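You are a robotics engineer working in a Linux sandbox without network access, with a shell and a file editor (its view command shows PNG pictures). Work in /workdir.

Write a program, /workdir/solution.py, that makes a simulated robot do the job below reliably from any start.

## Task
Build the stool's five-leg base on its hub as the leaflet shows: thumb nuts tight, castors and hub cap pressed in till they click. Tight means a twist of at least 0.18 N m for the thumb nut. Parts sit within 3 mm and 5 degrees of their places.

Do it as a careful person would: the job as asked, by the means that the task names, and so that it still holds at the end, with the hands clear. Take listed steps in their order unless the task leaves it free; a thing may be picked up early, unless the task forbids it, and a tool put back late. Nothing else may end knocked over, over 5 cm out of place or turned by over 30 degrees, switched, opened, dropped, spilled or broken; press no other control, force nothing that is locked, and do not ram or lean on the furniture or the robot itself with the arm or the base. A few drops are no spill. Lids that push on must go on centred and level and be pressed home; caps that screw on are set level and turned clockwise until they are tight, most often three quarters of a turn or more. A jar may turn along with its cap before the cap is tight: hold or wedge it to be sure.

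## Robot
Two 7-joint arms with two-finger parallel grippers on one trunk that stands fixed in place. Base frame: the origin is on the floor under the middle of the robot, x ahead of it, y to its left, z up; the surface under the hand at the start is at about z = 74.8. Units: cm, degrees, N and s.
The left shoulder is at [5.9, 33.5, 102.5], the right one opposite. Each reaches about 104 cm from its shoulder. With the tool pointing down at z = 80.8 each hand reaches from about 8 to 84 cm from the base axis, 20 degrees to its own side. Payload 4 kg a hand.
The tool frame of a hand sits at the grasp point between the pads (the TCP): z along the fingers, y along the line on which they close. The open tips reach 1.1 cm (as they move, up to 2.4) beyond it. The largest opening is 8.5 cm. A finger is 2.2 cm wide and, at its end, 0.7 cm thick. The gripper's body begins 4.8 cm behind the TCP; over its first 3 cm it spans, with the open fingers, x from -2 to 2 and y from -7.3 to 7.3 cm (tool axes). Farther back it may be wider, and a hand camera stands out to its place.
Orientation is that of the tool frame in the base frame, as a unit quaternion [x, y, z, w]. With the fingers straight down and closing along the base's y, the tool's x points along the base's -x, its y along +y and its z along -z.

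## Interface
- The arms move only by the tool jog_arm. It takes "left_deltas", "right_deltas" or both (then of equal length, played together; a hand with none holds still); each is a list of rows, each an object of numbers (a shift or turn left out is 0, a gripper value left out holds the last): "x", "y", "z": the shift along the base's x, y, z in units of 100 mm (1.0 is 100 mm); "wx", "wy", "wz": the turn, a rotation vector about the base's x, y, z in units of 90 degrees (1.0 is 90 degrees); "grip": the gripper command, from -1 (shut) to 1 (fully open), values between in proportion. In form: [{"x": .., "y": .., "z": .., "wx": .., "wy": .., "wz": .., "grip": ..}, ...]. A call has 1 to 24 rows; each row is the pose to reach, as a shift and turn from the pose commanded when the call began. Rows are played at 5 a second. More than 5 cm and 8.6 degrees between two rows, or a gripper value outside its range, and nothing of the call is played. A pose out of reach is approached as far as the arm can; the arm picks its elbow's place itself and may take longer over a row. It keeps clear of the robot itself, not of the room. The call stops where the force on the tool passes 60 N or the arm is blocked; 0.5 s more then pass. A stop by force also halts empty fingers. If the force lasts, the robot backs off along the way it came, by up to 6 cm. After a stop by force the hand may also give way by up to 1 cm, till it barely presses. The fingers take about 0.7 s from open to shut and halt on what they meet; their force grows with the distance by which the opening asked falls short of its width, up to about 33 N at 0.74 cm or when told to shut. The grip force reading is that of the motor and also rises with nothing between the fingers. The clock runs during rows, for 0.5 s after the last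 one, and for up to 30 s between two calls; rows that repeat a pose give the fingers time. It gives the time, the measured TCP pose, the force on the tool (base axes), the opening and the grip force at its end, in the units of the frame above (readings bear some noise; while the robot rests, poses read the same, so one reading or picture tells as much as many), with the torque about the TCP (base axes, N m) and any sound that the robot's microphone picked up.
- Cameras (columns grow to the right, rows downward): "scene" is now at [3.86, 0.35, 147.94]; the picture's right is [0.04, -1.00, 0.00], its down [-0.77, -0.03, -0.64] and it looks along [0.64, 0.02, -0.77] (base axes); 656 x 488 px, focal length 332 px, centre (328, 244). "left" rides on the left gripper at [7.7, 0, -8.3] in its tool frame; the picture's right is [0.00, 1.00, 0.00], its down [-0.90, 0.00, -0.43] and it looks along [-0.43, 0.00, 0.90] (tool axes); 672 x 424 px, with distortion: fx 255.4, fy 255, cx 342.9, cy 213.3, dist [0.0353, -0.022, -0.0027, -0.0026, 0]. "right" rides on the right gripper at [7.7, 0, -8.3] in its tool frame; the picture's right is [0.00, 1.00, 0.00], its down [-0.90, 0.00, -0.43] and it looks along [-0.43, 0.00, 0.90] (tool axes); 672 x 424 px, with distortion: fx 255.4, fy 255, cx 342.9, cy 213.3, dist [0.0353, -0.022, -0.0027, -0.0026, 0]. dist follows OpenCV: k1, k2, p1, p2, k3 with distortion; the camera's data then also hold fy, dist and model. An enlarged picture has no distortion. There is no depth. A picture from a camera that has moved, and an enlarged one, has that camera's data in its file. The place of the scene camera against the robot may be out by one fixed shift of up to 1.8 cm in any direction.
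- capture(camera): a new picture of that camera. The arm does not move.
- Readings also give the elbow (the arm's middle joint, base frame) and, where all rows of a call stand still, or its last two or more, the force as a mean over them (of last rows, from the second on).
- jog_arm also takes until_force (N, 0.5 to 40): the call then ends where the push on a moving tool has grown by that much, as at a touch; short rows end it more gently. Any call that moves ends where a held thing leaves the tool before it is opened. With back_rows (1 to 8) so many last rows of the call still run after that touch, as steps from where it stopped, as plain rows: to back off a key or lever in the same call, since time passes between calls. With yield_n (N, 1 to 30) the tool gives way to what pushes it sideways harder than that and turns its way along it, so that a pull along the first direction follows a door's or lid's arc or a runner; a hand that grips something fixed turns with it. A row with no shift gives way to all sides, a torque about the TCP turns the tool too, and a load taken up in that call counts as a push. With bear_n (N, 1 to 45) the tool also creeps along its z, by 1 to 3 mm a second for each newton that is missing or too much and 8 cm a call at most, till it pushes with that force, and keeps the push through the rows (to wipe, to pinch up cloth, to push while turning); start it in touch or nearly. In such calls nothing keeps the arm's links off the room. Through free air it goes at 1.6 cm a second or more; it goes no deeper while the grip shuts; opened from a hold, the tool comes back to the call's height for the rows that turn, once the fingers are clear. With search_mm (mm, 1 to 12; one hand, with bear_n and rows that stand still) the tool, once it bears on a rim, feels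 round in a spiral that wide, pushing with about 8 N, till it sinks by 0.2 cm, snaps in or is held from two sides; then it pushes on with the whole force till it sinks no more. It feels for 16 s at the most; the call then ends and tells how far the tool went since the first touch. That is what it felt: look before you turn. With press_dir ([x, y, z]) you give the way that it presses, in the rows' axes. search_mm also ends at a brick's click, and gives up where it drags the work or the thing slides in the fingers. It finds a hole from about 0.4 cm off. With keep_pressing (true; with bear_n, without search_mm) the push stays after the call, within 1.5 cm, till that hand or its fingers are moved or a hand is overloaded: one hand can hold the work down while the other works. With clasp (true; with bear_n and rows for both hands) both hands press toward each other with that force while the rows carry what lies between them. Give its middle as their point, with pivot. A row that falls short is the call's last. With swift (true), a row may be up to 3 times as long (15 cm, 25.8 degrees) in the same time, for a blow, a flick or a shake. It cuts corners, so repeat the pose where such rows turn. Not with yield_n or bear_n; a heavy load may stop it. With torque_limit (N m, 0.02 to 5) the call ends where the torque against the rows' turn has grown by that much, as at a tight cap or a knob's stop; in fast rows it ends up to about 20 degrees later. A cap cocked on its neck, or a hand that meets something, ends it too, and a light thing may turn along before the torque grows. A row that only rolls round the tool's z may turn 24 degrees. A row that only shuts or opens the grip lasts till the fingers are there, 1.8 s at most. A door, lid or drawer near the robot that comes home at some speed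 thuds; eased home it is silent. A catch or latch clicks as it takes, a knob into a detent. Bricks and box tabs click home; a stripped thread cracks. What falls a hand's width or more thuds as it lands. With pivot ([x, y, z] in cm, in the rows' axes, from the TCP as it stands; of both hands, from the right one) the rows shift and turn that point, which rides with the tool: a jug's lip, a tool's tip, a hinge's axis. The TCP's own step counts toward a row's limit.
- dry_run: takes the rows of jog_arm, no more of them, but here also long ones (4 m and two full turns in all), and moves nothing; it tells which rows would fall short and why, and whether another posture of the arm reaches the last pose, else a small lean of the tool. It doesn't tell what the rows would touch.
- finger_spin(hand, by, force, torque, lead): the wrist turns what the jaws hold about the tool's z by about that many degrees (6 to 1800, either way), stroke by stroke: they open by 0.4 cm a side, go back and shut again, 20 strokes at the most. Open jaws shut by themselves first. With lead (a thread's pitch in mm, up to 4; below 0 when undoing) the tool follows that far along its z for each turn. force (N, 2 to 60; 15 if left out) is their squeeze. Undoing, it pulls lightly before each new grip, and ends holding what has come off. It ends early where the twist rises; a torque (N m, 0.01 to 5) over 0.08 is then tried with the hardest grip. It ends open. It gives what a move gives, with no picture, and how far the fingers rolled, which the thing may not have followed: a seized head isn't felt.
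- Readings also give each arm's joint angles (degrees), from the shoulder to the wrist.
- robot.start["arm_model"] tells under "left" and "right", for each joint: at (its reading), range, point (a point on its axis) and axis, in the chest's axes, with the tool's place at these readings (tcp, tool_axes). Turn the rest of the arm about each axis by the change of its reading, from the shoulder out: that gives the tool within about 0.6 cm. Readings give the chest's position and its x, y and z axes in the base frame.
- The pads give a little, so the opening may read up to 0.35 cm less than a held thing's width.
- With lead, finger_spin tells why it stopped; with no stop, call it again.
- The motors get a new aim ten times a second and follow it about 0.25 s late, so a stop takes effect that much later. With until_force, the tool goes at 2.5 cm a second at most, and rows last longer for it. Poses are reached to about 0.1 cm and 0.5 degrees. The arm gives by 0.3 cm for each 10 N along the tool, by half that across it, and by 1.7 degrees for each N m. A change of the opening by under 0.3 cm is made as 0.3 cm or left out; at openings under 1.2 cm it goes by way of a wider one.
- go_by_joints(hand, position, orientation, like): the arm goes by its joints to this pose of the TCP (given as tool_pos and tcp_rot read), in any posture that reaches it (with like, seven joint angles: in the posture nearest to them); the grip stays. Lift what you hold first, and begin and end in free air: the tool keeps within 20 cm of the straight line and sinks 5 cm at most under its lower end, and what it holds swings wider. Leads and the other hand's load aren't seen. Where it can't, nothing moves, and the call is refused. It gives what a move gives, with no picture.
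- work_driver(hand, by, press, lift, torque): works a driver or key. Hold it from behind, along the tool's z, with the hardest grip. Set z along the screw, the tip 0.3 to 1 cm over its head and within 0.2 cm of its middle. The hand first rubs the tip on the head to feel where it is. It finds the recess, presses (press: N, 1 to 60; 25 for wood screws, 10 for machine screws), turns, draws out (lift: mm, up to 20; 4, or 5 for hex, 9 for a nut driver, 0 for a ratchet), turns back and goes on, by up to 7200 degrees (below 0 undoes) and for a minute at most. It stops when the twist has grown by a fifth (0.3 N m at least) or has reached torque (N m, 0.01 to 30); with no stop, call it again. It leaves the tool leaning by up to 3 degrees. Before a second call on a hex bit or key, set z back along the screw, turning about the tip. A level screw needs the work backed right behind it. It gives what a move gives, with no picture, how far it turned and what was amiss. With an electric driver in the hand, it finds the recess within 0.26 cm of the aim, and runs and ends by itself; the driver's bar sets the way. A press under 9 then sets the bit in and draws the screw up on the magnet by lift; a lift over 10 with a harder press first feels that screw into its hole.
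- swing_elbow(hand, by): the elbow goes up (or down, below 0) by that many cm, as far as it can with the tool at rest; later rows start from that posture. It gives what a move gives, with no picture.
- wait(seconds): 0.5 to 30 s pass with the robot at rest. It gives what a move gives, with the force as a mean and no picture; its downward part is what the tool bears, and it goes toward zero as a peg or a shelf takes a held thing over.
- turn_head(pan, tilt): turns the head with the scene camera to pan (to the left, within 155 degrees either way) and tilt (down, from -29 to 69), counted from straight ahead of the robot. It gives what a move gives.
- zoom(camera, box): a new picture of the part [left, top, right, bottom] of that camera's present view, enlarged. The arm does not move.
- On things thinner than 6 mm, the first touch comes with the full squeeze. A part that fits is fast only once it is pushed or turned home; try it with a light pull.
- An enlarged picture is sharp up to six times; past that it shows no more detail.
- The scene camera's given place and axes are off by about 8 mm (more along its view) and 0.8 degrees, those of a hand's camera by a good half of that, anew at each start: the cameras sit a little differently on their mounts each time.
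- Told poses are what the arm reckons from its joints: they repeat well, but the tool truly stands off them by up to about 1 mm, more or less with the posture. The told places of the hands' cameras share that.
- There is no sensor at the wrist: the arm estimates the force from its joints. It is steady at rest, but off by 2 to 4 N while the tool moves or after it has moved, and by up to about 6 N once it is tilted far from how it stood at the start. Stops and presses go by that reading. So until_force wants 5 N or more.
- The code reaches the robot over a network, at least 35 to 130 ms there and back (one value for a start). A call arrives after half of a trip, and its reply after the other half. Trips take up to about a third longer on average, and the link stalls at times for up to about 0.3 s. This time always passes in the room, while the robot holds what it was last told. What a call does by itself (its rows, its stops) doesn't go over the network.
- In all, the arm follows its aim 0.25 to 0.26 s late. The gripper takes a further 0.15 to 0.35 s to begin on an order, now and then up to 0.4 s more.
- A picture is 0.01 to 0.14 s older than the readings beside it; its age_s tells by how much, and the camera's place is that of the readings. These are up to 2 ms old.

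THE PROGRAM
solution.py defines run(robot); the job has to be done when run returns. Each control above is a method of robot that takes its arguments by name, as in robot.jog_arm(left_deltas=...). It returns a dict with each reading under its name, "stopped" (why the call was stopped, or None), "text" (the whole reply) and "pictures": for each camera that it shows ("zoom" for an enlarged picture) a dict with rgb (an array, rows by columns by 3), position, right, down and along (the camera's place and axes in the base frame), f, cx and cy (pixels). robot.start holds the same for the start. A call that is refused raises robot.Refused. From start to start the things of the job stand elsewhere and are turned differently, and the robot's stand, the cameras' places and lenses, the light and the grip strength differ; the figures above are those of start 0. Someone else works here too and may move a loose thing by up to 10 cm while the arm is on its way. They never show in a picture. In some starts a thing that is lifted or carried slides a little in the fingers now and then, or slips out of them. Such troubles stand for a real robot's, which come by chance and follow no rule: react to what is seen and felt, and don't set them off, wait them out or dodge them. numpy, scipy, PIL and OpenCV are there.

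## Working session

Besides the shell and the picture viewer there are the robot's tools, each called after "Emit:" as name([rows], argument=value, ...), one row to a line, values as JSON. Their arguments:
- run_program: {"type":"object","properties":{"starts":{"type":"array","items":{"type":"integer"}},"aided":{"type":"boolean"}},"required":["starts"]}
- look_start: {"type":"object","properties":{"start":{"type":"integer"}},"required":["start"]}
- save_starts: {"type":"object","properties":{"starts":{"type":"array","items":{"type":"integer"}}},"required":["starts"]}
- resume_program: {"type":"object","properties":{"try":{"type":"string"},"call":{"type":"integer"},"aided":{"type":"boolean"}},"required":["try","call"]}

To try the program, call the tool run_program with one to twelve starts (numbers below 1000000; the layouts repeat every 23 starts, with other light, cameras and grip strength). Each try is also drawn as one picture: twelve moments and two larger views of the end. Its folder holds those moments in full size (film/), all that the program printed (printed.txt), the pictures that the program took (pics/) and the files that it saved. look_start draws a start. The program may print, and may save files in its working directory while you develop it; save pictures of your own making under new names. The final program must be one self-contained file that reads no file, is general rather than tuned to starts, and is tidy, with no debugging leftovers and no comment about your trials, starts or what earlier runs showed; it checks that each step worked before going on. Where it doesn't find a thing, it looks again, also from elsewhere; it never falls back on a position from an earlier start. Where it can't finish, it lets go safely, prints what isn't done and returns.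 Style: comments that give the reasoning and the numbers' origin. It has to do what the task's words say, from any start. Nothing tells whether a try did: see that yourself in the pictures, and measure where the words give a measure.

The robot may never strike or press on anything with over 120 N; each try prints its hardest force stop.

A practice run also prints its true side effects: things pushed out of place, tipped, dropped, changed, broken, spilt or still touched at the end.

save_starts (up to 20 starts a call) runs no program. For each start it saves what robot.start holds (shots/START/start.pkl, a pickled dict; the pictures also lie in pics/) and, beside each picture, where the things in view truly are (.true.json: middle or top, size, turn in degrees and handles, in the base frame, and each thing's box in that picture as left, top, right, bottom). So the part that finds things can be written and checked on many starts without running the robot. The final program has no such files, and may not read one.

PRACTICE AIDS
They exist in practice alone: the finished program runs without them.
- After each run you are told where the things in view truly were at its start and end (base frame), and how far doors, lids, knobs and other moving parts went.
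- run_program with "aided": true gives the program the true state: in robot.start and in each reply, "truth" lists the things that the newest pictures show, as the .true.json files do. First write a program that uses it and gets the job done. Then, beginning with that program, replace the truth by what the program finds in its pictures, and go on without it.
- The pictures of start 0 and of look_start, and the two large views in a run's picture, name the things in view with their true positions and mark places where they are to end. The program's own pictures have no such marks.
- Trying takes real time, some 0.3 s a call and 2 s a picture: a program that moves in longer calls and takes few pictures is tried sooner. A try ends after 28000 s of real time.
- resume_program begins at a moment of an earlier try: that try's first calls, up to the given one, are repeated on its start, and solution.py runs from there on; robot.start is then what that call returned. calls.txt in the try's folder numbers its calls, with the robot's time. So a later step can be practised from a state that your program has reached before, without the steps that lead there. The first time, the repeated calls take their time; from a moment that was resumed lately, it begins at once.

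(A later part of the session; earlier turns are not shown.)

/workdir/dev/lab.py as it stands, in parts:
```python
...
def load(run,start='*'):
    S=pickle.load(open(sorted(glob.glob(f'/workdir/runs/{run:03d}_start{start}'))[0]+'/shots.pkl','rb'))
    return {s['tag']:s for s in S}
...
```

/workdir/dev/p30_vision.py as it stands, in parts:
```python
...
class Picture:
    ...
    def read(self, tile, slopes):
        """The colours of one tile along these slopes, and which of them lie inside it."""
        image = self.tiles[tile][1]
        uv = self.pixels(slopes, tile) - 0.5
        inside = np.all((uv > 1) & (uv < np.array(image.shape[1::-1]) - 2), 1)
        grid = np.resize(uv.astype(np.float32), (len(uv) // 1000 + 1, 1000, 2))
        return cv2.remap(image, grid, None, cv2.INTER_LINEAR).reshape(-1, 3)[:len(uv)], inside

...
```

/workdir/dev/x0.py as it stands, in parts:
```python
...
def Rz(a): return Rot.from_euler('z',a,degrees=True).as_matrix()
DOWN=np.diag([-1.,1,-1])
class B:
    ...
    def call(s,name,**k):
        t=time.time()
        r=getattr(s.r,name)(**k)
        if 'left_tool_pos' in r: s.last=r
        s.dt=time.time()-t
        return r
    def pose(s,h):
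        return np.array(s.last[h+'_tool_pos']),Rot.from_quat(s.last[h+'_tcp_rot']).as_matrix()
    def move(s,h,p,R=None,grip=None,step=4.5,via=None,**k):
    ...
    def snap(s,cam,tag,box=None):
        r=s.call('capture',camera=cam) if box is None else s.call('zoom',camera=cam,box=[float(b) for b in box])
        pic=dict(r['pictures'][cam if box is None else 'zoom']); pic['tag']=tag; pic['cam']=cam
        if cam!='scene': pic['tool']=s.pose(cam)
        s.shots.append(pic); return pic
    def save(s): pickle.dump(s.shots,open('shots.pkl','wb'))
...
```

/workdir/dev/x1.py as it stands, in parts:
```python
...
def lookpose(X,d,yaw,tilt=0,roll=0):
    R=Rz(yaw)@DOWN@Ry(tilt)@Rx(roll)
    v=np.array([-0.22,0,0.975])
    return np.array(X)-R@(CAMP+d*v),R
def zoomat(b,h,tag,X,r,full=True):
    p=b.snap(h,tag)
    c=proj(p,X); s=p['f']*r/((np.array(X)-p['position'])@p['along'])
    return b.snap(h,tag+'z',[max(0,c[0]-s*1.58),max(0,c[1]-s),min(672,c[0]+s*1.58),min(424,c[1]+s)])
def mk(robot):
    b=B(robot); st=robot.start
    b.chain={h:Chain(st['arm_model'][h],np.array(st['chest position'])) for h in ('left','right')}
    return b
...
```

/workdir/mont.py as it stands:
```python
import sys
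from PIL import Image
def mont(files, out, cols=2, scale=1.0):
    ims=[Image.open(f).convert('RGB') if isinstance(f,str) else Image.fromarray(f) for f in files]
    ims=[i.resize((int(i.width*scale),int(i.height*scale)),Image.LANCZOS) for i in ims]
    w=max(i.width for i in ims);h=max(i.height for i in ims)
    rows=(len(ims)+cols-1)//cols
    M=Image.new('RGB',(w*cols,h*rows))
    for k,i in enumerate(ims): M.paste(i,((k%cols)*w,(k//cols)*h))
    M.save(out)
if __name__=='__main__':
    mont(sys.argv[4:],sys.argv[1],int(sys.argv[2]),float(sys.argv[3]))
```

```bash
        centre = pose(carried(T, self.shape.middle))
        return centre @ swing(T[:3, :3] @ rest, EZ) @ inverse(centre) @ T


STAND = Kind("hub", stand_pieces(), 1, [EZ], spacing=0.5)
KIT = Kind("kit", kit_pieces(), 1, [EZ], spacing=0.7)
LEAFLET = Kind("leaflet", leaflet_pieces(), 1, [EZ], spacing=1)
LEG = Kind("leg", leg_pieces(), 5, [EZ, -EZ, EY, -EY])
RING = Kind("clamp ring", ring_pieces(), 1, [EZ, -EZ], round_=True)
NUT = Kind("thumb nut", nut_pieces(), 5, [EZ, -EZ], round_=True)
CASTOR = Kind("castor", castor_pieces(), 5, [EY, -EY])
CAP = Kind("hub cap", cap_pieces(), 1, [EZ, -EZ], round_=True)
FIXTURES, PARTS = (STAND, KIT, LEAFLET), (LEG, RING, NUT, CASTOR, CAP)


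class Thing:
    def __init__(self, kind, T):
        self.kind, self.pose = kind, T
        self.fixed = kind in FIXTURES  # also true of a part once it is in its seat
        self.score = 0.0

    @property
    def centre(self):
        return carried(self.pose, self.kind.shape.middle)


class Heights:
    """A map of the top of everything. What lies under an overhang counts as filled."""

    CELL, CORNER, CELLS = 0.2, np.array([-10.0, -95.0]), (950, 650)

    def __init__(self, scene, things):
        self.top = np.full(self.CELLS, scene.table_height, np.float32)
        # The wall is right behind the table.
        self.top[:, int(self.cell(scene.table.max(0))[0]):] = 200
        quads = np.concatenate([carried(t.pose, t.kind.shape.quads[t.kind.shape.normals @ t.pose[2, :3] > 0.01])
                                for t in things] + [np.zeros((0, 4, 3))])
        heights, corners = quads[..., 2].max(1), np.round(16 * self.cell(quads)).astype(np.int32)
        for k in np.argsort(heights):
            cv2.fillConvexPoly(self.top, corners[k], float(heights[k]), shift=4)
        self.grown = {0: self.top}

    def cell(self, points):
        return (points[..., :2] - self.CORNER) / self.CELL

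    def rise(self, points, margin=0):
        """How far the points lie under the map, with everything grown sideways by the margin (or shrunk)."""
        if margin not in self.grown:
            size = 2 * round(abs(margin) / self.CELL) + 1
            disc = cv2.getStructuringElement(cv2.MORPH_ELLIPSE, (size, size))
            self.grown[margin] = (cv2.dilate if margin > 0 else cv2.erode)(self.top, disc)
        x, y = np.moveaxis((self.cell(points) + 0.5).astype(int), -1, 0)
        return self.grown[margin][y.clip(0, self.CELLS[0] - 1), x.clip(0, self.CELLS[1] - 1)] - points[..., 2]


class Scene:
    def __init__(self):
        # The task's figure for the height, and the area in reach, serve till the table has been seen.
        self.table_height = 74.5
        self.table = np.array([(30.0, -55), (85, -55), (85, 55), (30, 55)])
        self.things = []

    def all(self, kind):
        return [thing for thing in self.things if thing.kind is kind]

    def loose(self, kind=None):
        return [thing for thing in self.things if not thing.fixed and kind in (None, thing.kind)]

    def within_table(self, points):
        """How far points lie inside the table's edge."""
        along = unit(np.roll(self.table, -1, 0) - self.table)
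        inward = np.column_stack([-along[:, 1], along[:, 0]])
        return np.min(points[..., :2] @ inward.T - np.sum(self.table * inward, 1), -1)

    def sight(self, picture, points, without=None):
        """What should show toward these points: its distance, as a share of theirs, and its paint."""
        eye = picture.eye
        rays = points - eye
        depth = (self.table_height - eye[2]) / np.minimum(rays[:, 2], -1e-6)
        paint = np.where(self.within_table(eye + depth[:, None] * rays) > 0.3, TABLE, ROOM)
        ways = unit(rays)
        bodies = [(thing.kind.shape, thing.pose) for thing in self.things if thing is not without]
        for shape, T in bodies + ([picture.gripper] if picture.gripper else []):
            to_middle = carried(T, shape.middle) - eye
            tangent = to_middle @ to_middle - shape.radius ** 2
            near = np.flatnonzero(ways @ to_middle > (np.sqrt(tangent) if tangent > 0 else -np.inf))
            if len(near):
                far, face = shape.cast(carried(inverse(T), eye), rays[near] @ T[:3, :3])
                first = far < depth[near]
                depth[near[first]], paint[near[first]] = far[first], shape.paints[face[first]]
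        return depth, paint

    def gains(self, picture, grid, without=None):
        """Toward a grid of points: how much better each paint explains the colour than the known things do."""
        colours, focal = picture.colours(grid)
        depth, paint = (a.reshape(focal.shape) for a in self.sight(picture, grid.reshape(-1, 3), without))
        like = likeness(colours)
        # A paint that should show in the next cell will do too, as nothing is known quite exactly.
        expected = ndimage.maximum_filter(paint[..., None] == np.arange(ROOM + 1), (3, 3, 1))
        gain = like - np.where(expected, like, -9).max(-1, keepdims=True)
        gain[(focal == 0) | expected[..., PAPER:].any(-1)] = 0
        return gain, depth

    def find_table(self, picture):
        """The table's edge is the smallest rectangle round the largest patch of its colour."""
        grid = square(400, 0.5) + (60, 0, self.table_height)
        colours, focal = picture.colours(grid)
        green = ndimage.binary_opening((likeness(colours)[..., TABLE] > -0.3) & (focal > 0), iterations=2)
        patches, count = ndimage.label(green)
        sizes = np.bincount(patches.ravel(), minlength=count + 2)[1:]
        large = np.isin(patches, 1 + np.flatnonzero(sizes > 0.1 * sizes.max()))
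        if large.any():
            self.table = cv2.boxPoints(cv2.minAreaRect(grid[large][:, :2].astype(np.float32))).astype(float)

    def guesses(self, picture, kind, seed):
        """Poses of this kind of thing near the seed that its templates suggest, the best first, with their gains."""
        frames, templates = kind.templates
        for stride, span in ((2, 6), (1, 2)):
            # The grid is square to the line of sight, but laid level, which takes the perspective out of flat things.
            view = pose(seed) @ frame_along(unit(seed - picture.eye))
            size = 2 * int(0.71 * SIDE + 1.42 * stride * span) + 1
            grid = carried(view, square(size, kind.cell))
            grid -= (grid[..., 2:] - seed[2]) * view[:3, 2] / view[2, 2]
            gain = np.ascontiguousarray(self.gains(picture, grid)[0][..., kind.paints])
            side, scores = SIDE + 2 * stride * span, []
            for roll in turn(EZ, ROLLS)[:, :2, :2]:
                warp = np.column_stack([roll, (size - 1) / 2 - roll.sum(1) * (side - 1) / 2])
                rolled = cv2.warpAffine(gain, warp, (side, side), flags=cv2.INTER_LINEAR | cv2.WARP_INVERSE_MAP)
                windows = np.lib.stride_tricks.sliding_window_view(np.atleast_3d(rolled), (SIDE, SIDE), (0, 1))
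                scores.append(windows[::stride, ::stride].reshape(-1, templates.shape[1]) @ templates.T)
            scores = np.array(scores) * kind.cell ** 2
            rolls = (view @ turn(EZ, ROLLS))[:, None]
            poses = rolls @ inverse(frames)
            scores, place = scores.max(1), scores.argmax(1)
            middles = (rolls[..., :3, :3] @ square(2 * span + 1, stride * kind.cell).reshape(-1, 3, 1)[place])[..., 0]
            middles += seed - middles[..., 2:] * view[:3, 2] / view[2, 2]
            poses[..., :3, 3] = middles - poses[..., :3, :3] @ kind.shape.middle
            if kind in FIXTURES:
                scores[kind.tilt(poses) > 13] = -np.inf
            order = np.argsort(-scores, None)
            seed = middles.reshape(-1, 3)[order[0]]
        return poses.reshape(-1, 4, 4)[order], scores.ravel()[order]

    def rested(self, picture, kind, T):
        """The pose moved along the line of sight till the thing rests on the table or on something fixed."""
        way = carried(T, kind.shape.middle) - picture.eye
        points = carried(T, kind.shape.edge_points)
        moves = np.arange(6, -12, -0.1)[:, None] * way / -way[2]
        if kind in FIXTURES:
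            return pose(way / way[2] * (self.table_height - points[:, 2].min())) @ T
        clear = [self.ground.rise(points + move, -0.2).max() < 0.05 for move in moves]
        return pose(moves[np.argmax(clear)]) @ T

    def appraise(self, picture, thing, T):
        """How well a pose explains the picture: the gain over its area (cm2), that per area, and the share of edges."""
        kind, eye = thing.kind, picture.eye
        centre = carried(T, kind.shape.middle)
        grid = carried(pose(centre) @ frame_along(unit(centre - eye)), square(47, kind.cell / 1.5))
        gain, known = self.gains(picture, grid, thing)
        depth, face = kind.shape.cast(carried(inverse(T), eye), (grid.reshape(-1, 3) - eye) @ T[:3, :3])
        gain = gain.reshape(len(face), -1)[np.arange(len(face)), kind.shape.paints[face]]
        gain = gain[depth < known.ravel() + 0.3 / np.linalg.norm(centre - eye)]
        # Sizes count as at one distance, or else a pose would gain just by being farther away.
        area = (kind.cell / 1.5 * (eye[2] - self.table_height) / (eye[2] - centre[2])) ** 2
        return gain.sum() * area, gain.sum() / max(1, np.sum(face >= 0)), edge_share(self, picture, thing, T)

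    def settle(self, picture, thing, T, flat):
        """Fits a guess to the picture, lying flat or any way up. Gives its score and its pose."""
        kind = thing.kind
        wide = max(0.45, 2.2 * kind.cell)
        T = self.rested(picture, kind, kind.levelled(T) if flat else T)
        axes = np.eye(3) if flat else frame_along(unit(carried(T, kind.shape.middle) - picture.eye))[:3, :3]
        spread = (wide, wide, 1e-3, 1e-3, 1e-3, 10) if flat else (wide, wide, 0.1, 12, 12, 12)
        T = fit(self, [picture], thing, T, spread, (wide, 0.7 * wide, 0.45 * wide), axes, count=200)
        T = self.rested(picture, kind, T)
        if kind is RING:
            T = T @ turn(EZ, ring_turn(picture, T))
        T = fit(self, [picture], thing, T, spread, (0.3 * wide, 0.2, 0.12), axes, count=200)
        gain, density, edges = self.appraise(picture, thing, T)
        return (gain * (0.3 + edges) if density > 0.3 else 0), T, density, edges

    def identify(self, picture, seed, kinds):
        """The thing of one of these kinds that best explains what shows at the seed, or None."""
        guesses = {kind: self.guesses(picture, kind, seed) for kind in kinds}
        top = max(scores[0] for _, scores in guesses.values())
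        best = None
        for kind, (poses, scores) in guesses.items():
            for flat in (True, False) if kind in PARTS else (True,):
                left = poses[(scores > max(0.75 * top, 1)) & (kind.tilt(poses) < (16 if flat else 180))]
                for _ in range(4):
                    if not len(left) or (not flat and best and best.edges > 0.7):
                        break
                    thing = Thing(kind, left[0])
                    thing.score, thing.pose, thing.density, thing.edges = self.settle(picture, thing, left[0], flat)
                    # Most things lie flat, so any other pose has to be clearly better.
                    thing.score *= 1 if flat else 0.9
                    if thing.score > (best.score if best else 0):
                        best = thing
                    left = left[turned_apart(kind, left, left[0]) > 30]
        return best

    def search(self, picture, kinds, centre=(60, 0), radius=75):
        """Adds the things of these kinds that show within the radius and that aren't known yet."""
        size = 0.4 if kinds is PARTS else 1.0
        grid = square(2 * int(radius / size), size) + (*centre[:2], self.table_height + 2)
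        grid = grid[:, self.within_table(grid).max(0) > -3]
        tried = np.zeros(grid.shape[:2], bool)
        gain = self.gains(picture, grid)[0]
        while grid.size:
            missing = [kind for kind in kinds if len(self.all(kind)) < kind.count]
            if not missing:
                return
            strength = [ndimage.gaussian_filter(gain[..., kind.paints].max(-1).clip(0), 0.25 * min(kind.shape.radius, 4 if kinds is PARTS else 20) / size)
                        for kind in missing]
            strongest = np.max(strength, 0) * ~tried
            at = np.unravel_index(np.argmax(strongest), tried.shape)
            if strongest[at] < 0.9:
                return
            thing = self.identify(picture, grid[at], [k for k, s in zip(missing, strength) if s[at] > 0.5 * strongest[at]])
            tried |= np.linalg.norm(grid - grid[at], axis=-1) < 4 * size
            if thing:
                self.things.append(thing)
                gain = self.gains(picture, grid)[0]


def turned_apart(kind, poses, T):
    """By how many degrees poses of a kind differ from T in a way that matters."""
    if kind.round:
        return angle_between(poses[..., :3, 2], T[:3, 2])
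    turns = np.linalg.norm(step_of(inverse(T) @ poses)[..., 3:], axis=-1)
    return np.abs(wrapped(turns, 72)) if kind is STAND else turns


def ring_turn(picture, T):
    """By how much the ring has to be turned for its holes to lie where the plate shows five spots."""
    radii = np.array([(STUD_CIRCLE + step, 0, RING_PLATE) for step in (-0.7, 0, 0.7)])
    colours, focal = picture.colours(carried(T @ turn(EZ, np.arange(360.0)), radii))
    spots = np.min([np.abs(colours[:, 1] - colours[:, k]).sum(1) for k in (0, 2)], 0) * (focal > 0).all(1)
    return np.argmax(ndimage.uniform_filter1d(np.sqrt(spots).reshape(5, 72).sum(0), 7, mode="wrap"))
EOF
cat > dev/lab.py <<'EOF'
import sys,glob,pickle,time,json
sys.path.insert(0,'/workdir')
from mont import mont
for f in sorted(glob.glob('/workdir/dev/p[0-9][0-9]_*.py')): exec(compile(open(f).read(),f,'exec'))
np.set_printoptions(precision=2,suppress=True,linewidth=170)
def load(run,start='*'):
    S=pickle.load(open(sorted(glob.glob(f'/workdir/runs/{run:03d}_start{start}'))[0]+'/shots.pkl','rb'))
    return {s['tag']:s for s in S}
def overlay(scene,pic,tile=0,things=None,grip=False,scale=1,bright=1):
    im=np.clip(pic.tiles[tile][1]*pic.balance*bright,0,255).astype(np.uint8)
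    im=cv2.resize(im,None,fx=scale,fy=scale,interpolation=cv2.INTER_CUBIC)
    B=[(t.kind.shape,t.pose) for t in (scene.things if things is None else things)]+([pic.gripper] if grip and pic.gripper else [])
    for sh,T in B:
        if sh is (pic.gripper or [0])[0]: P=sh.edge_points[sh.cast(carried(inverse(T),pic.eye),sh.edge_points-carried(inverse(T),pic.eye))[0]>.99]
        else: P=sh.edge_points[sh.outline(carried(inverse(T),pic.eye),2000)[0]]
        for u in (pic.pixels(pic.slopes(carried(T,P)),tile)*scale-.5): cv2.circle(im,(int(u[0]*16),int(u[1]*16)),8,(255,0,255),-1,cv2.LINE_AA,4)
    return im
def top(scene,pic,c=(60,0),half=(36,70),size=.1,things=None):
    x,y=np.meshgrid(np.arange(half[0],-half[0],-size)+c[0],np.arange(half[1],-half[1],-size)+c[1],indexing='ij')
    z=scene.table_height+1.5
    im=np.clip(pic.colours(np.stack([x,y,0*x+z],-1))[0],0,255).astype(np.uint8)
    def px(P):
        P=pic.eye+(P-pic.eye)*((z-pic.eye[2])/(P[:,2:]-pic.eye[2])); return np.c_[(half[1]+c[1]-P[:,1])/size,(half[0]+c[0]-P[:,0])/size]
    for t in (scene.things if things is None else things):
        sh=t.kind.shape
        for u in px(carried(t.pose,sh.edge_points[sh.outline(carried(inverse(t.pose),pic.eye),2000)[0]])): cv2.circle(im,(int(u[0]*16),int(u[1]*16)),6,(255,0,255),-1,cv2.LINE_AA,4)
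    cv2.polylines(im,[px(np.c_[scene.table,[scene.table_height]*4]).astype(np.int32)],True,(255,255,0))
    return im
EOF
cat > tmp/t2.py <<'EOF'
exec(open('/workdir/dev/lab.py').read())
S=load(10,int(sys.argv[1])); t0=time.time()
sc=Scene(); cam=Camera('scene'); pic=Picture(cam,S['full'])
for t in S:
    if t[0]=='t' and t!='truth': pic.add(S[t])
pic.set_balance(sc); print(pic.balance); sc.find_table(pic); print(sc.table); pic.set_balance(sc); print(pic.balance,time.time()-t0)
sc.search(pic,FIXTURES); print(time.time()-t0); pic.set_balance(sc); print(pic.balance)
sc.ground=Heights(sc,sc.things)
sc.search(pic,PARTS); print(time.time()-t0)
for t in sc.things: print(t.kind.name,t.centre,'tilt %.0f score %.1f dens %.2f edges %.2f'%(t.kind.tilt(t.pose),t.score,t.density,t.edges))
mont([top(sc,pic,half=(45,75))],'tmp/a.png',1,1)
EOF
python tmp/t2.py 9
```

```text
[1.01 1.19 1.12]
[[ 31.75  58.25]
 [ 31.75 -60.75]
 [104.25 -60.75]
 [104.25  58.25]]
[1.01 1.19 1.11] 0.3385348320007324
0.8820674419403076
[1.01 1.18 1.11]
53.26035952568054
leaflet [ 45.67 -21.29  86.77] tilt 0 score 281.7 dens 0.65 edges 0.11
hub [55.18 -1.12 78.27] tilt 0 score 238.0 dens 0.52 edges 0.25
thumb nut [ 82.38 -32.86  75.7 ] tilt 0 score 19.9 dens 2.62 edges 0.85
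thumb nut [ 73.89 -18.34  75.7 ] tilt 0 score 19.6 dens 2.60 edges 0.83
hub cap [ 63.6  -51.37  75.4 ] tilt 0 score 31.4 dens 1.89 edges 0.77
castor [64.69 -1.72 77.9 ] tilt 0 score 41.2 dens 1.72 edges 0.62
leg [62.97 35.71 75.7 ] tilt 0 score 61.1 dens 1.14 edges 0.61
leg [71.15 27.59 76.99] tilt 17 score 57.6 dens 1.26 edges 0.66
leg [43.99 27.77 75.7 ] tilt 0 score 48.2 dens 0.86 edges 0.72
leg [51.76 29.53 75.7 ] tilt 0 score 48.2 dens 0.91 edges 0.67
leg [35.93 20.3  79.8 ] tilt 37 score 42.3 dens 0.83 edges 0.75
thumb nut [ 39.72 -23.48  76.67] tilt 83 score 2.0 dens 0.67 edges 0.20
clamp ring [ 84.32 -12.96  80.  ] tilt 57 score 70.8 dens 1.18 edges 0.16
thumb nut [ 39.81 -25.56  76.23] tilt 62 score 2.1 dens 0.63 edges 0.25
castor [85.05  3.75 77.28] tilt 71 score 3.8 dens 0.33 edges 0.19
thumb nut [ 40.97 -30.64  76.97] tilt 76 score 1.4 dens 0.51 edges 0.16
castor [ 77.79 -46.42  76.72] tilt 2 score 6.4 dens 0.30 edges 0.65
castor [86.1  -3.89 78.1 ] tilt 68 score 3.4 dens 0.31 edges 0.25
```

View /workdir/tmp/a.png

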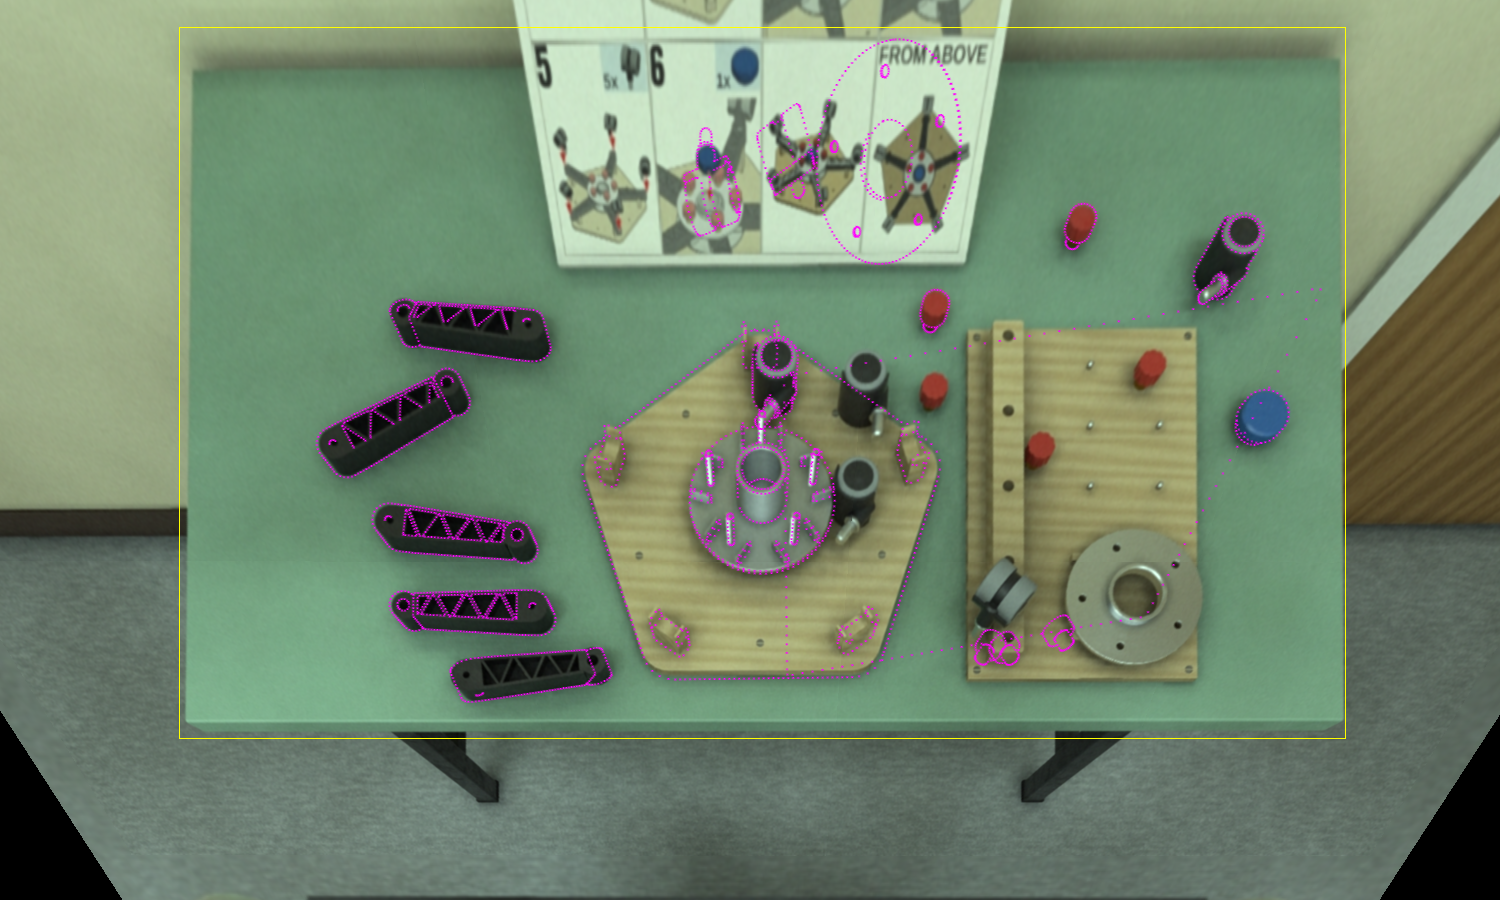

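```bash
cd /workdir; cat > tmp/e11.py <<'EOF'
def run(robot):
    t0=time.time()
    b=mk(robot); b.shots.append(dict(tag='start',start={k:v for k,v in robot.start.items() if k!='pictures'}))
    b.move('right',[30,-58,105],Rz(-60)@DOWN) if False else None
    def mvs(h,p,R):
        p0,R0=b.pose(h); rv=Rot.from_matrix(R@R0.T).as_rotvec()
        n=int(np.ceil(max(np.linalg.norm(np.array(p)-p0)/90,np.degrees(np.linalg.norm(rv))/170)))
        for i in range(1,n+1): b.move(h,p0+(np.array(p)-p0)*i/n,Rot.from_rotvec(rv*i/n).as_matrix()@R0)
        print(h,np.round(p),b.last[h+'_tool_pos'],b.last[h+'_joint angles'],b.last[h+'_elbow'],b.last['stopped'])
    park={'right':([28,-60,104],Rz(-170)@DOWN),'left':([28,60,104],Rz(170)@DOWN)}
    for h in park: mvs(h,*park[h])
    b.call('turn_head',pan=0,tilt=50)
    r=b.call('capture',camera='scene'); b.snap('scene','full')
    for j,y in enumerate((100,235)):
        for i,x in enumerate((70,250,420)): b.snap('scene',f't{j}{i}',[x,y,x+190,y+141])
    b.shots.append(dict(tag='truth',truth=r['truth']))
    things=r['truth']
    while isinstance(things,dict): things=things.get('things') or things.get('scene')
    def P(n): return [np.array(t['centre']) for t in things if n in t['name']]
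    for h,sg in (('right',1),('left',-1)):
        L=[(np.array([53,4,77.]),26,-sg*170,12)]
        if sg==1: L+=[(P('ring')[0],19,-sg*170,9)]+[(p,19,-sg*y,6) for p,y in zip([p for p in P('castor') if p[0]<68][:3],(-170*-1,100,170))]+[(p,19,-sg*120,4) for p in P('nut') if p[0]<68][:1]
        else: L+=[(p,19,-sg*y,9) for p,y in zip([p for p in P('leg') if p[0]<68][:2],(170,100))]
        for i,(X,d,yaw,rad) in enumerate(L):
            mvs(h,*lookpose(X,d+3,yaw)); zoomat(b,h,f'{h}{i}',X,rad); b.shots[-1]['at']=X; b.shots[-2]['width']=b.last[h+'_grip_width']
        mvs(h,*park[h])
    b.save(); print('real',t0,time.time())
EOF
cat dev/x0.py dev/k0.py > solution.py; cat dev/x1.py >> solution.py; echo "import sys
sys.stdout=open('log.txt','w',buffering=1)" >> solution.py; cat tmp/e11.py >> solution.py
```

```text
(no output)
```

Emit:
run_program(starts=[0,1,2,4,5,6,7,10,11], aided=true)

```text
start 0: the program ran to its end; ended at 46 s after 41 calls; force stops 0; side effects: none; picture: runs/011_start0/film.png
truly, at the start (base frame, cm): stool leg middle [46.6, 23.7, 75.2], turned 179.0 degrees; stool leg middle [35.6, 41.8, 75.2], turned -84.0 degrees; stool leg middle [48.9, 37.1, 75.2], turned -82.0 degrees; stool leg middle [56.9, 41.2, 75.2], turned -83.0 degrees; stool leg middle [74.1, 36.5, 75.2], turned 31.0 degrees; clamp ring middle [41.1, -34.4, 76.2], turned -70.0 degrees; thumb nut middle [70.1, -2.1, 75.2], turned 72.0 degrees; stool castor middle [62.6, -10.0, 76.2], turned 124.0 degrees; thumb nut middle [54.3, -30.2, 76.0], turned 26.0 degrees; stool castor middle [48.6, -15.0, 76.4], turned 178.0 degrees; thumb nut middle [56.9, -35.8, 76.0], turned -86.0 degrees; stool castor middle [56.6, 11.8, 77.4], turned -139.0 degrees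; thumb nut middle [80.4, -31.5, 75.2], turned 94.0 degrees; stool castor middle [56.6, -19.3, 78.1], turned -90.0 degrees; thumb nut middle [60.1, -43.9, 75.1], turned -52.0 degrees; stool castor middle [72.7, -22.9, 76.2], turned 70.0 degrees
truly, at the end (base frame, cm): stool leg middle [46.6, 23.7, 75.2], turned 179.0 degrees; stool leg middle [35.6, 41.8, 75.2], turned -84.0 degrees; stool leg middle [48.9, 37.1, 75.2], turned -82.0 degrees; stool leg middle [56.9, 41.2, 75.2], turned -83.0 degrees; stool leg middle [74.1, 36.5, 75.2], turned 31.0 degrees; clamp ring middle [41.1, -34.4, 76.2], turned -70.0 degrees; thumb nut middle [70.1, -2.1, 75.2], turned 72.0 degrees; stool castor middle [62.6, -10.0, 76.2], turned 124.0 degrees; thumb nut middle [54.3, -30.2, 76.0], turned 26.0 degrees; stool castor middle [48.6, -15.0, 76.4], turned 178.0 degrees; thumb nut middle [56.9, -35.8, 76.0], turned -86.0 degrees; stool castor middle [56.6, 11.8, 77.4], turned -139.0 degrees; thumb nut middle [80.4, -31.5, 75.2], turned 94.0 degrees; stool castor middle [56.6, -19.3, 78.1], turned -90.0 degrees; thumb nut middle [60.1, -43.9, 75.1], turned -52.0 degrees; stool castor middle [72.7, -22.9, 76.2], turned 70.0 degrees

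start 1: the program ran to its end; ended at 49 s after 40 calls; force stops 0; side effects: none; picture: runs/011_start1/film.png
truly, at the start (base frame, cm): stool leg middle [36.2, 25.6, 75.2], turned 51.0 degrees; stool leg middle [39.8, 10.2, 75.2], turned -160.0 degrees; stool leg middle [47.9, 27.2, 75.2], turned -77.0 degrees; stool leg middle [66.0, 8.0, 75.2], turned 106.0 degrees; stool leg middle [63.6, 24.9, 75.2], turned 17.0 degrees; clamp ring middle [44.9, -43.4, 76.2], turned -63.0 degrees; thumb nut middle [68.1, -47.1, 76.0], turned 22.0 degrees; stool castor middle [41.2, -3.2, 77.4], turned -58.0 degrees; thumb nut middle [43.9, -21.3, 75.2], turned 49.0 degrees; stool castor middle [69.7, -7.7, 77.0], turned 138.0 degrees; thumb nut middle [55.3, -59.3, 75.2], turned -46.0 degrees; stool castor middle [46.4, -14.8, 77.4], turned -165.0 degrees; thumb nut middle [58.9, -49.0, 76.0], turned 99.0 degrees; stool castor middle [56.2, 2.5, 77.4], turned -119.0 degrees; thumb nut middle [38.7, -26.9, 76.0], turned -121.0 degrees; stool castor middle [59.6, -8.8, 77.4], turned -153.0 degrees
truly, at the end (base frame, cm): stool leg middle [36.2, 25.6, 75.2], turned 51.0 degrees; stool leg middle [39.8, 10.2, 75.2], turned -160.0 degrees; stool leg middle [47.9, 27.2, 75.2], turned -77.0 degrees; stool leg middle [66.0, 8.0, 75.2], turned 106.0 degrees; stool leg middle [63.6, 24.9, 75.2], turned 17.0 degrees; clamp ring middle [44.9, -43.4, 76.2], turned -63.0 degrees; thumb nut middle [68.1, -47.1, 76.0], turned 22.0 degrees; stool castor middle [41.2, -3.2, 77.4], turned -58.0 degrees; thumb nut middle [43.9, -21.3, 75.2], turned 49.0 degrees; stool castor middle [69.7, -7.7, 77.0], turned 138.0 degrees; thumb nut middle [55.3, -59.3,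 75.2], turned -46.0 degrees; stool castor middle [46.4, -14.8, 77.4], turned -165.0 degrees; thumb nut middle [58.9, -49.0, 76.0], turned 99.0 degrees; stool castor middle [56.2, 2.5, 77.4], turned -119.0 degrees; thumb nut middle [38.7, -26.9, 76.0], turned -121.0 degrees; stool castor middle [59.6, -8.8, 77.4], turned -153.0 degrees

start 2: the program ran to its end; ended at 48 s after 41 calls; force stops 0; side effects: none; picture: runs/011_start2/film.png
truly, at the start (base frame, cm): stool leg middle [31.6, 47.7, 75.2], turned 83.0 degrees; stool leg middle [34.0, 23.8, 75.2], turned -95.0 degrees; stool leg middle [45.4, 33.0, 75.2], turned -89.0 degrees; stool leg middle [51.7, 26.9, 75.2], turned -86.0 degrees; stool leg middle [68.1, 30.1, 75.2], turned 67.0 degrees; clamp ring middle [36.2, -38.0, 76.2], turned -70.0 degrees; thumb nut middle [34.8, -14.8, 75.2], turned 36.0 degrees; stool castor middle [41.0, -10.8, 77.4], turned -96.0 degrees; thumb nut middle [38.1, -19.8, 75.2], turned 109.0 degrees; stool castor middle [48.4, -12.1, 77.4], turned 79.0 degrees; thumb nut middle [58.4, -30.1, 76.0], turned 93.0 degrees; stool castor middle [63.8, -14.7, 76.2], turned 23.0 degrees; thumb nut middle [79.6, -39.8, 75.2], turned -77.0 degrees; stool castor middle [55.0, -20.8, 76.8], turned -122.0 degrees; thumb nut middle [73.3, -29.6, 75.2], turned 78.0 degrees; stool castor middle [55.9, -1.1, 77.4], turned -55.0 degrees
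truly, at the end (base frame, cm): stool leg middle [31.6, 47.7, 75.2], turned 83.0 degrees; stool leg middle [34.0, 23.8, 75.2], turned -95.0 degrees; stool leg middle [45.4, 33.0, 75.2], turned -89.0 degrees; stool leg middle [51.7, 26.9, 75.2], turned -86.0 degrees; stool leg middle [68.1, 30.1, 75.2], turned 67.0 degrees; clamp ring middle [36.2, -38.0, 76.2], turned -70.0 degrees; thumb nut middle [34.8, -14.8, 75.2], turned 36.0 degrees; stool castor middle [41.0, -10.8, 77.4], turned -96.0 degrees; thumb nut middle [38.1, -19.8, 75.2], turned 109.0 degrees; stool castor middle [48.4, -12.1, 77.4], turned 79.0 degrees; thumb nut middle [58.4, -30.1, 76.0], turned 93.0 degrees; stool castor middle [63.8, -14.7, 76.2], turned 23.0 degrees; thumb nut middle [79.6, -39.8, 75.2], turned -77.0 degrees; stool castor middle [55.0, -20.8, 76.8], turned -122.0 degrees; thumb nut middle [73.3, -29.6, 75.2], turned 78.0 degrees; stool castor middle [55.9, -1.1, 77.4], turned -55.0 degrees

start 4: the program ran to its end; ended at 49 s after 40 calls; force stops 0; side effects: none; picture: runs/011_start4/film.png
truly, at the start (base frame, cm): stool leg middle [40.5, 51.0, 75.2], turned 75.0 degrees; stool leg middle [45.3, 32.9, 75.2], turned -92.0 degrees; stool leg middle [56.0, 40.3, 75.2], turned 73.0 degrees; stool leg middle [67.1, 32.5, 75.2], turned -56.0 degrees; stool leg middle [76.5, 52.1, 75.2], turned -56.0 degrees; clamp ring middle [47.0, -25.3, 76.2], turned -93.0 degrees; thumb nut middle [87.5, -17.6, 75.2], turned 1.0 degrees; stool castor middle [72.8, -7.2, 76.2], turned 24.0 degrees; thumb nut middle [70.6, -30.5, 76.0], turned 173.0 degrees; stool castor middle [57.4, -0.8, 77.4], turned -111.0 degrees; thumb nut middle [53.4, -9.9, 75.3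], turned -31.0 degrees; stool castor middle [62.7, -24.2, 77.0], turned -60.0 degrees; thumb nut middle [68.9, -39.2, 75.2], turned 152.0 degrees; stool castor middle [44.5, -7.1, 76.2], turned -160.0 degrees; thumb nut middle [65.0, -30.3, 76.0], turned 177.0 degrees; stool castor middle [72.6, 18.4, 76.2], turned 39.0 degrees
truly, at the end (base frame, cm): stool leg middle [40.5, 51.0, 75.2], turned 75.0 degrees; stool leg middle [45.3, 32.9, 75.2], turned -92.0 degrees; stool leg middle [56.0, 40.3, 75.2], turned 73.0 degrees; stool leg middle [67.1, 32.5, 75.2], turned -56.0 degrees; stool leg middle [76.5, 52.1, 75.2], turned -56.0 degrees; clamp ring middle [47.0, -25.3, 76.2], turned -93.0 degrees; thumb nut middle [87.5, -17.6, 75.2], turned 1.0 degrees; stool castor middle [72.8, -7.2, 76.2], turned 24.0 degrees; thumb nut middle [70.6, -30.5, 76.0], turned 173.0 degrees; stool castor middle [57.4, -0.8, 77.4], turned -111.0 degrees; thumb nut middle [53.4, -9.9, 75.3], turned -31.0 degrees; stool castor middle [62.7, -24.2, 77.0], turned -60.0 degrees; thumb nut middle [68.9, -39.2, 75.2], turned 152.0 degrees; stool castor middle [44.5, -7.1, 76.2], turned -160.0 degrees; thumb nut middle [65.0, -30.3, 76.0], turned 177.0 degrees; stool castor middle [72.6, 18.4, 76.2], turned 39.0 degrees

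start 5: the program ran to its end; ended at 47 s after 41 calls; force stops 0; side effects: none; picture: runs/011_start5/film.png
truly, at the start (base frame, cm): stool leg middle [46.9, 26.8, 75.2], turned -100.0 degrees; stool leg middle [53.5, 32.3, 75.2], turned -88.0 degrees; stool leg middle [61.6, 31.3, 75.2], turned -94.0 degrees; stool leg middle [67.6, 27.3, 75.2], turned -93.0 degrees; stool leg middle [87.5, 25.6, 75.2], turned -7.0 degrees; clamp ring middle [52.1, -39.1, 76.2], turned -69.0 degrees; thumb nut middle [67.0, -35.4, 76.0], turned 28.0 degrees; stool castor middle [44.8, -15.4, 76.5], turned 104.0 degrees; thumb nut middle [48.7, -22.1, 76.0], turned -167.0 degrees; stool castor middle [46.6, -3.5, 77.4], turned -180.0 degrees; thumb nut middle [66.2, -30.1, 76.0], turned 57.0 degrees; stool castor middle [58.9, -20.1, 76.2], turned -150.0 degrees; thumb nut middle [76.5, -16.6, 75.2], turned 117.0 degrees; stool castor middle [62.1, -8.9, 77.4], turned 68.0 degrees; thumb nut middle [68.4, -49.2, 75.2], turned -84.0 degrees; stool castor middle [82.1, -24.0, 76.2], turned 117.0 degrees
truly, at the end (base frame, cm): stool leg middle [46.9, 26.8, 75.2], turned -100.0 degrees; stool leg middle [53.5, 32.3, 75.2], turned -88.0 degrees; stool leg middle [61.6, 31.3, 75.2], turned -94.0 degrees; stool leg middle [67.6, 27.3, 75.2], turned -93.0 degrees; stool leg middle [87.5, 25.6, 75.2], turned -7.0 degrees; clamp ring middle [52.1, -39.1, 76.2], turned -69.0 degrees; thumb nut middle [67.0, -35.4, 76.0], turned 28.0 degrees; stool castor middle [44.8, -15.4, 76.5], turned 104.0 degrees; thumb nut middle [48.7, -22.1, 76.0], turned -167.0 degrees; stool castor middle [46.6, -3.5, 77.4], turned -180.0 degrees; thumb nut middle [66.2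, -30.1, 76.0], turned 57.0 degrees; stool castor middle [58.9, -20.1, 76.2], turned -150.0 degrees; thumb nut middle [76.5, -16.6, 75.2], turned 117.0 degrees; stool castor middle [62.1, -8.9, 77.4], turned 68.0 degrees; thumb nut middle [68.4, -49.2, 75.2], turned -84.0 degrees; stool castor middle [82.1, -24.0, 76.2], turned 117.0 degrees

start 6: the program ran to its end; ended at 50 s after 41 calls; force stops 0; side effects: none; picture: runs/011_start6/film.png
truly, at the start (base frame, cm): stool leg middle [31.3, 25.7, 75.2], turned -91.0 degrees; stool leg middle [38.3, 31.8, 75.2], turned -77.0 degrees; stool leg middle [45.2, 34.6, 75.2], turned -93.0 degrees; stool leg middle [59.1, 32.3, 75.2], turned 102.0 degrees; stool leg middle [61.9, 13.6, 75.2], turned -105.0 degrees; clamp ring middle [36.9, -38.6, 76.2], turned -69.0 degrees; thumb nut middle [61.0, -18.1, 75.2], turned 68.0 degrees; stool castor middle [54.6, -11.5, 77.4], turned 76.0 degrees; thumb nut middle [67.4, -23.0, 75.2], turned -162.0 degrees; stool castor middle [29.1, -16.4, 76.2], turned -45.0 degrees; thumb nut middle [64.9, -9.4, 75.2], turned -79.0 degrees; stool castor middle [51.9, -49.7, 76.2], turned 155.0 degrees; thumb nut middle [80.1, -24.5, 75.2], turned 16.0 degrees; stool castor middle [43.4, -12.3, 77.4], turned 111.0 degrees; thumb nut middle [79.6, -31.4, 75.2], turned -123.0 degrees; stool castor middle [42.2, -20.2, 76.2], turned -134.0 degrees
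truly, at the end (base frame, cm): stool leg middle [31.3, 25.7, 75.2], turned -91.0 degrees; stool leg middle [38.3, 31.8, 75.2], turned -77.0 degrees; stool leg middle [45.2, 34.6, 75.2], turned -93.0 degrees; stool leg middle [59.1, 32.3, 75.2], turned 102.0 degrees; stool leg middle [61.9, 13.6, 75.2], turned -105.0 degrees; clamp ring middle [36.9, -38.6, 76.2], turned -69.0 degrees; thumb nut middle [61.0, -18.1, 75.2], turned 68.0 degrees; stool castor middle [54.6, -11.5, 77.4], turned 76.0 degrees; thumb nut middle [67.4, -23.0, 75.2], turned -162.0 degrees; stool castor middle [29.1, -16.4, 76.2], turned -45.0 degrees; thumb nut middle [64.9, -9.4, 75.2], turned -79.0 degrees; stool castor middle [51.9, -49.7, 76.2], turned 155.0 degrees; thumb nut middle [80.1, -24.5, 75.2], turned 16.0 degrees; stool castor middle [43.4, -12.3, 77.4], turned 111.0 degrees; thumb nut middle [79.6, -31.4, 75.2], turned -123.0 degrees; stool castor middle [42.2, -20.2, 76.2], turned -134.0 degrees

start 7: the program ran to its end; ended at 41 s after 35 calls; force stops 0; side effects: none; picture: runs/011_start7/film.png
truly, at the start (base frame, cm): stool leg middle [44.6, 33.7, 75.2], turned 76.0 degrees; stool leg middle [51.8, 51.0, 75.2], turned -89.0 degrees; stool leg middle [57.0, 47.8, 75.2], turned -92.0 degrees; stool leg middle [65.7, 52.3, 75.2], turned -114.0 degrees; stool leg middle [78.4, 54.6, 75.2], turned -128.0 degrees; clamp ring middle [51.9, -21.3, 76.2], turned -72.0 degrees; thumb nut middle [66.7, -33.4, 75.2], turned 166.0 degrees; stool castor middle [69.8, 9.3, 77.4], turned -30.0 degrees; thumb nut middle [73.7, -36.3, 75.2], turned -157.0 degrees; stool castor middle [43.5, 14.2, 77.3], turned -136.0 degrees; thumb nut middle [45.0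, -1.0, 75.2], turned -75.0 degrees; stool castor middle [75.5, -15.2, 77.0], turned 124.0 degrees; thumb nut middle [63.9, -27.2, 76.0], turned 123.0 degrees; stool castor middle [68.6, 23.9, 77.4], turned 167.0 degrees; thumb nut middle [71.6, -0.5, 75.2], turned -118.0 degrees; stool castor middle [79.4, -4.0, 76.4], turned 21.0 degrees
truly, at the end (base frame, cm): stool leg middle [44.6, 33.7, 75.2], turned 76.0 degrees; stool leg middle [51.8, 51.0, 75.2], turned -89.0 degrees; stool leg middle [57.0, 47.8, 75.2], turned -92.0 degrees; stool leg middle [65.7, 52.3, 75.2], turned -114.0 degrees; stool leg middle [78.4, 54.6, 75.2], turned -128.0 degrees; clamp ring middle [51.9, -21.3, 76.2], turned -72.0 degrees; thumb nut middle [66.7, -33.4, 75.2], turned 166.0 degrees; stool castor middle [69.8, 9.3, 77.4], turned -30.0 degrees; thumb nut middle [73.7, -36.3, 75.2], turned -157.0 degrees; stool castor middle [43.5, 14.2, 77.3], turned -136.0 degrees; thumb nut middle [45.0, -1.0, 75.2], turned -75.0 degrees; stool castor middle [75.5, -15.2, 77.0], turned 124.0 degrees; thumb nut middle [63.9, -27.2, 76.0], turned 123.0 degrees; stool castor middle [68.6, 23.9, 77.4], turned 167.0 degrees; thumb nut middle [71.6, -0.5, 75.2], turned -118.0 degrees; stool castor middle [79.4, -4.0, 76.4], turned 21.0 degrees

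start 10: the program ran to its end; ended at 47 s after 41 calls; force stops 0; side effects: none; picture: runs/011_start10/film.png
truly, at the start (base frame, cm): stool leg middle [43.3, 27.9, 75.2], turned -90.0 degrees; stool leg middle [50.2, 33.9, 75.2], turned -102.0 degrees; stool leg middle [54.6, 19.3, 75.2], turned -3.0 degrees; stool leg middle [62.6, 32.2, 75.2], turned 73.0 degrees; stool leg middle [82.7, 39.7, 75.2], turned 8.0 degrees; clamp ring middle [51.6, -35.9, 76.2], turned -64.0 degrees; thumb nut middle [47.7, -15.7, 75.2], turned 152.0 degrees; stool castor middle [49.7, 7.5, 77.4], turned 104.0 degrees; thumb nut middle [70.5, -14.1, 75.2], turned 107.0 degrees; stool castor middle [67.2, -37.4, 77.0], turned 34.0 degrees; thumb nut middle [81.4, -22.3, 75.2], turned -88.0 degrees; stool castor middle [58.5, -9.2, 77.4], turned 53.0 degrees; thumb nut middle [86.2, -35.5, 75.2], turned 37.0 degrees; stool castor middle [48.9, -1.9, 77.4], turned -152.0 degrees; thumb nut middle [67.3, -28.9, 76.0], turned 160.0 degrees; stool castor middle [67.6, -20.9, 76.9], turned -116.0 degrees
truly, at the end (base frame, cm): stool leg middle [43.3, 27.9, 75.2], turned -90.0 degrees; stool leg middle [50.2, 33.9, 75.2], turned -102.0 degrees; stool leg middle [54.6, 19.3, 75.2], turned -3.0 degrees; stool leg middle [62.6, 32.2, 75.2], turned 73.0 degrees; stool leg middle [82.7, 39.7, 75.2], turned 8.0 degrees; clamp ring middle [51.6, -35.9, 76.2], turned -64.0 degrees; thumb nut middle [47.7, -15.7, 75.2], turned 152.0 degrees; stool castor middle [49.7, 7.5, 77.4], turned 104.0 degrees; thumb nut middle [70.5, -14.1, 75.2], turned 107.0 degrees; stool castor middle [67.2, -37.4, 77.0], turned 34.0 degrees; thumb nut middle [81.4, -22.3,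 75.2], turned -88.0 degrees; stool castor middle [58.5, -9.2, 77.4], turned 53.0 degrees; thumb nut middle [86.2, -35.5, 75.2], turned 37.0 degrees; stool castor middle [48.9, -1.9, 77.4], turned -152.0 degrees; thumb nut middle [67.3, -28.9, 76.0], turned 160.0 degrees; stool castor middle [67.6, -20.9, 76.9], turned -116.0 degrees

start 11: the program ran to its end; ended at 51 s after 42 calls; force stops 0; side effects: none; picture: runs/011_start11/film.png
truly, at the start (base frame, cm): stool leg middle [45.0, 24.3, 75.2], turned -100.0 degrees; stool leg middle [53.3, 40.5, 75.2], turned -104.0 degrees; stool leg middle [60.3, 30.3, 75.2], turned -92.0 degrees; stool leg middle [78.6, 19.6, 75.2], turned -79.0 degrees; stool leg middle [67.7, 28.6, 75.2], turned -98.0 degrees; clamp ring middle [51.6, -37.1, 76.2], turned -71.0 degrees; thumb nut middle [76.3, -30.4, 76.0], turned -41.0 degrees; stool castor middle [63.7, -11.1, 77.4], turned -153.0 degrees; thumb nut middle [82.0, -49.5, 75.2], turned 54.0 degrees; stool castor middle [44.3, -6.7, 77.4], turned 122.0 degrees; thumb nut middle [47.5, -18.8, 75.2], turned -80.0 degrees; stool castor middle [77.3, -5.5, 76.2], turned 83.0 degrees; thumb nut middle [70.4, -33.8, 76.0], turned -139.0 degrees; stool castor middle [66.4, -20.9, 76.9], turned -128.0 degrees; thumb nut middle [68.0, -40.4, 76.0], turned 123.0 degrees; stool castor middle [69.3, 2.7, 77.4], turned -19.0 degrees
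truly, at the end (base frame, cm): stool leg middle [45.0, 24.3, 75.2], turned -100.0 degrees; stool leg middle [53.3, 40.5, 75.2], turned -104.0 degrees; stool leg middle [60.3, 30.3, 75.2], turned -92.0 degrees; stool leg middle [78.6, 19.6, 75.2], turned -79.0 degrees; stool leg middle [67.7, 28.6, 75.2], turned -98.0 degrees; clamp ring middle [51.6, -37.1, 76.2], turned -71.0 degrees; thumb nut middle [76.3, -30.4, 76.0], turned -41.0 degrees; stool castor middle [63.7, -11.1, 77.4], turned -153.0 degrees; thumb nut middle [82.0, -49.5, 75.2], turned 54.0 degrees; stool castor middle [44.3, -6.7, 77.4], turned 122.0 degrees; thumb nut middle [47.5, -18.8, 75.2], turned -80.0 degrees; stool castor middle [77.3, -5.5, 76.2], turned 83.0 degrees; thumb nut middle [70.4, -33.8, 76.0], turned -139.0 degrees; stool castor middle [66.4, -20.9, 76.9], turned -128.0 degrees; thumb nut middle [68.0, -40.4, 76.0], turned 123.0 degrees; stool castor middle [69.3, 2.7, 77.4], turned -19.0 degrees
```

```bash
cd /workdir; tail -qn1 runs/011_start*/log.txt | awk '{printf "%d-%d ",$2-1798396953,$3-1798396953}'; echo; cut -c1-170 runs/011_start5/log.txt | head -12; cat > tmp/t3.py <<'EOF'
exec(open('/workdir/dev/lab.py').read())
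ims=[]
for s in (0,1,2,4,5,6,7,10,11):
    S=load(11,s); ims.append(S['full']['rgb'][90:400,60:610])
mont(ims,'tmp/a.png',3,1)
EOF
python tmp/t3.py
```

```text
52-81 56-86 36-67 37-69 72-99 35-66 36-68 57-87 55-81 
right [ 28 -60 104] [27.98, -59.95, 104.02] [-54.1, 6.8, -3.2, 100.4, 0.2, 73.1, 60.6] [8.5, -37.3, 144.29] None
left [ 28  60 104] [28.01, 60.0, 103.95] [-55.9, 6.9, -5.5, 100.5, 0.8, 72.9, 60.1] [8.29, 37.39, 144.31] None
right [52.  4. 97.] [51.67, 3.78, 96.89] [25.9, 44.8, -29.4, 58.7, 20.3, 81.3, -41.0] [32.8, -20.71, 132.49] None
right [ 49. -40.  89.] [49.32, -39.65, 89.44] [-30.1, 31.1, -30.9, 100.2, 18.6, 54.0, 1.9] [24.21, -44.28, 138.7] None
right [ 42. -16.  90.] [41.97, -15.87, 89.69] [1.9, 26.4, -32.6, 107.9, 18.4, 50.8, -33.5] [24.39, -33.0, 140.31] None
right [46. -6. 91.] [46.06, -6.34, 90.48] [4.9, 40.3, -48.5, 90.6, 32.7, 64.1, 18.7] [32.8, -31.52, 134.91] None
right [ 56. -21.  89.] [56.12, -20.58, 89.33] [-3.7, 39.9, -30.0, 84.0, 21.0, 62.0, -20.4] [32.7, -35.29, 134.91] None
right [ 66. -38.  89.] [65.52, -37.8, 89.19] [-22.6, 52.6, -40.8, 63.9, 32.4, 74.0, 45.3] [36.29, -46.4, 128.41] None
right [ 28 -60 104] [28.13, -60.03, 104.03] [-80.2, 8.7, -34.1, 99.9, 5.5, 72.6, 54.9] [6.39, -39.0, 144.1] None
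left [52.  4. 97.] [51.67, 4.35, 97.04] [16.4, 37.8, -29.5, 71.7, 18.4, 75.0, -35.4] [30.68, 26.39, 135.89] None
left [44. 27. 88.] [44.16, 27.1, 88.31] [-14.5, 26.3, -31.5, 111.2, 18.3, 47.4, -16.9] [23.6, 38.19, 140.39] None
left [53. 35. 88.] [52.9, 35.12, 88.35] [-32.0, 40.8, -47.8, 94.7, 33.6, 60.0, 53.8] [28.59, 48.01, 134.69] None
```

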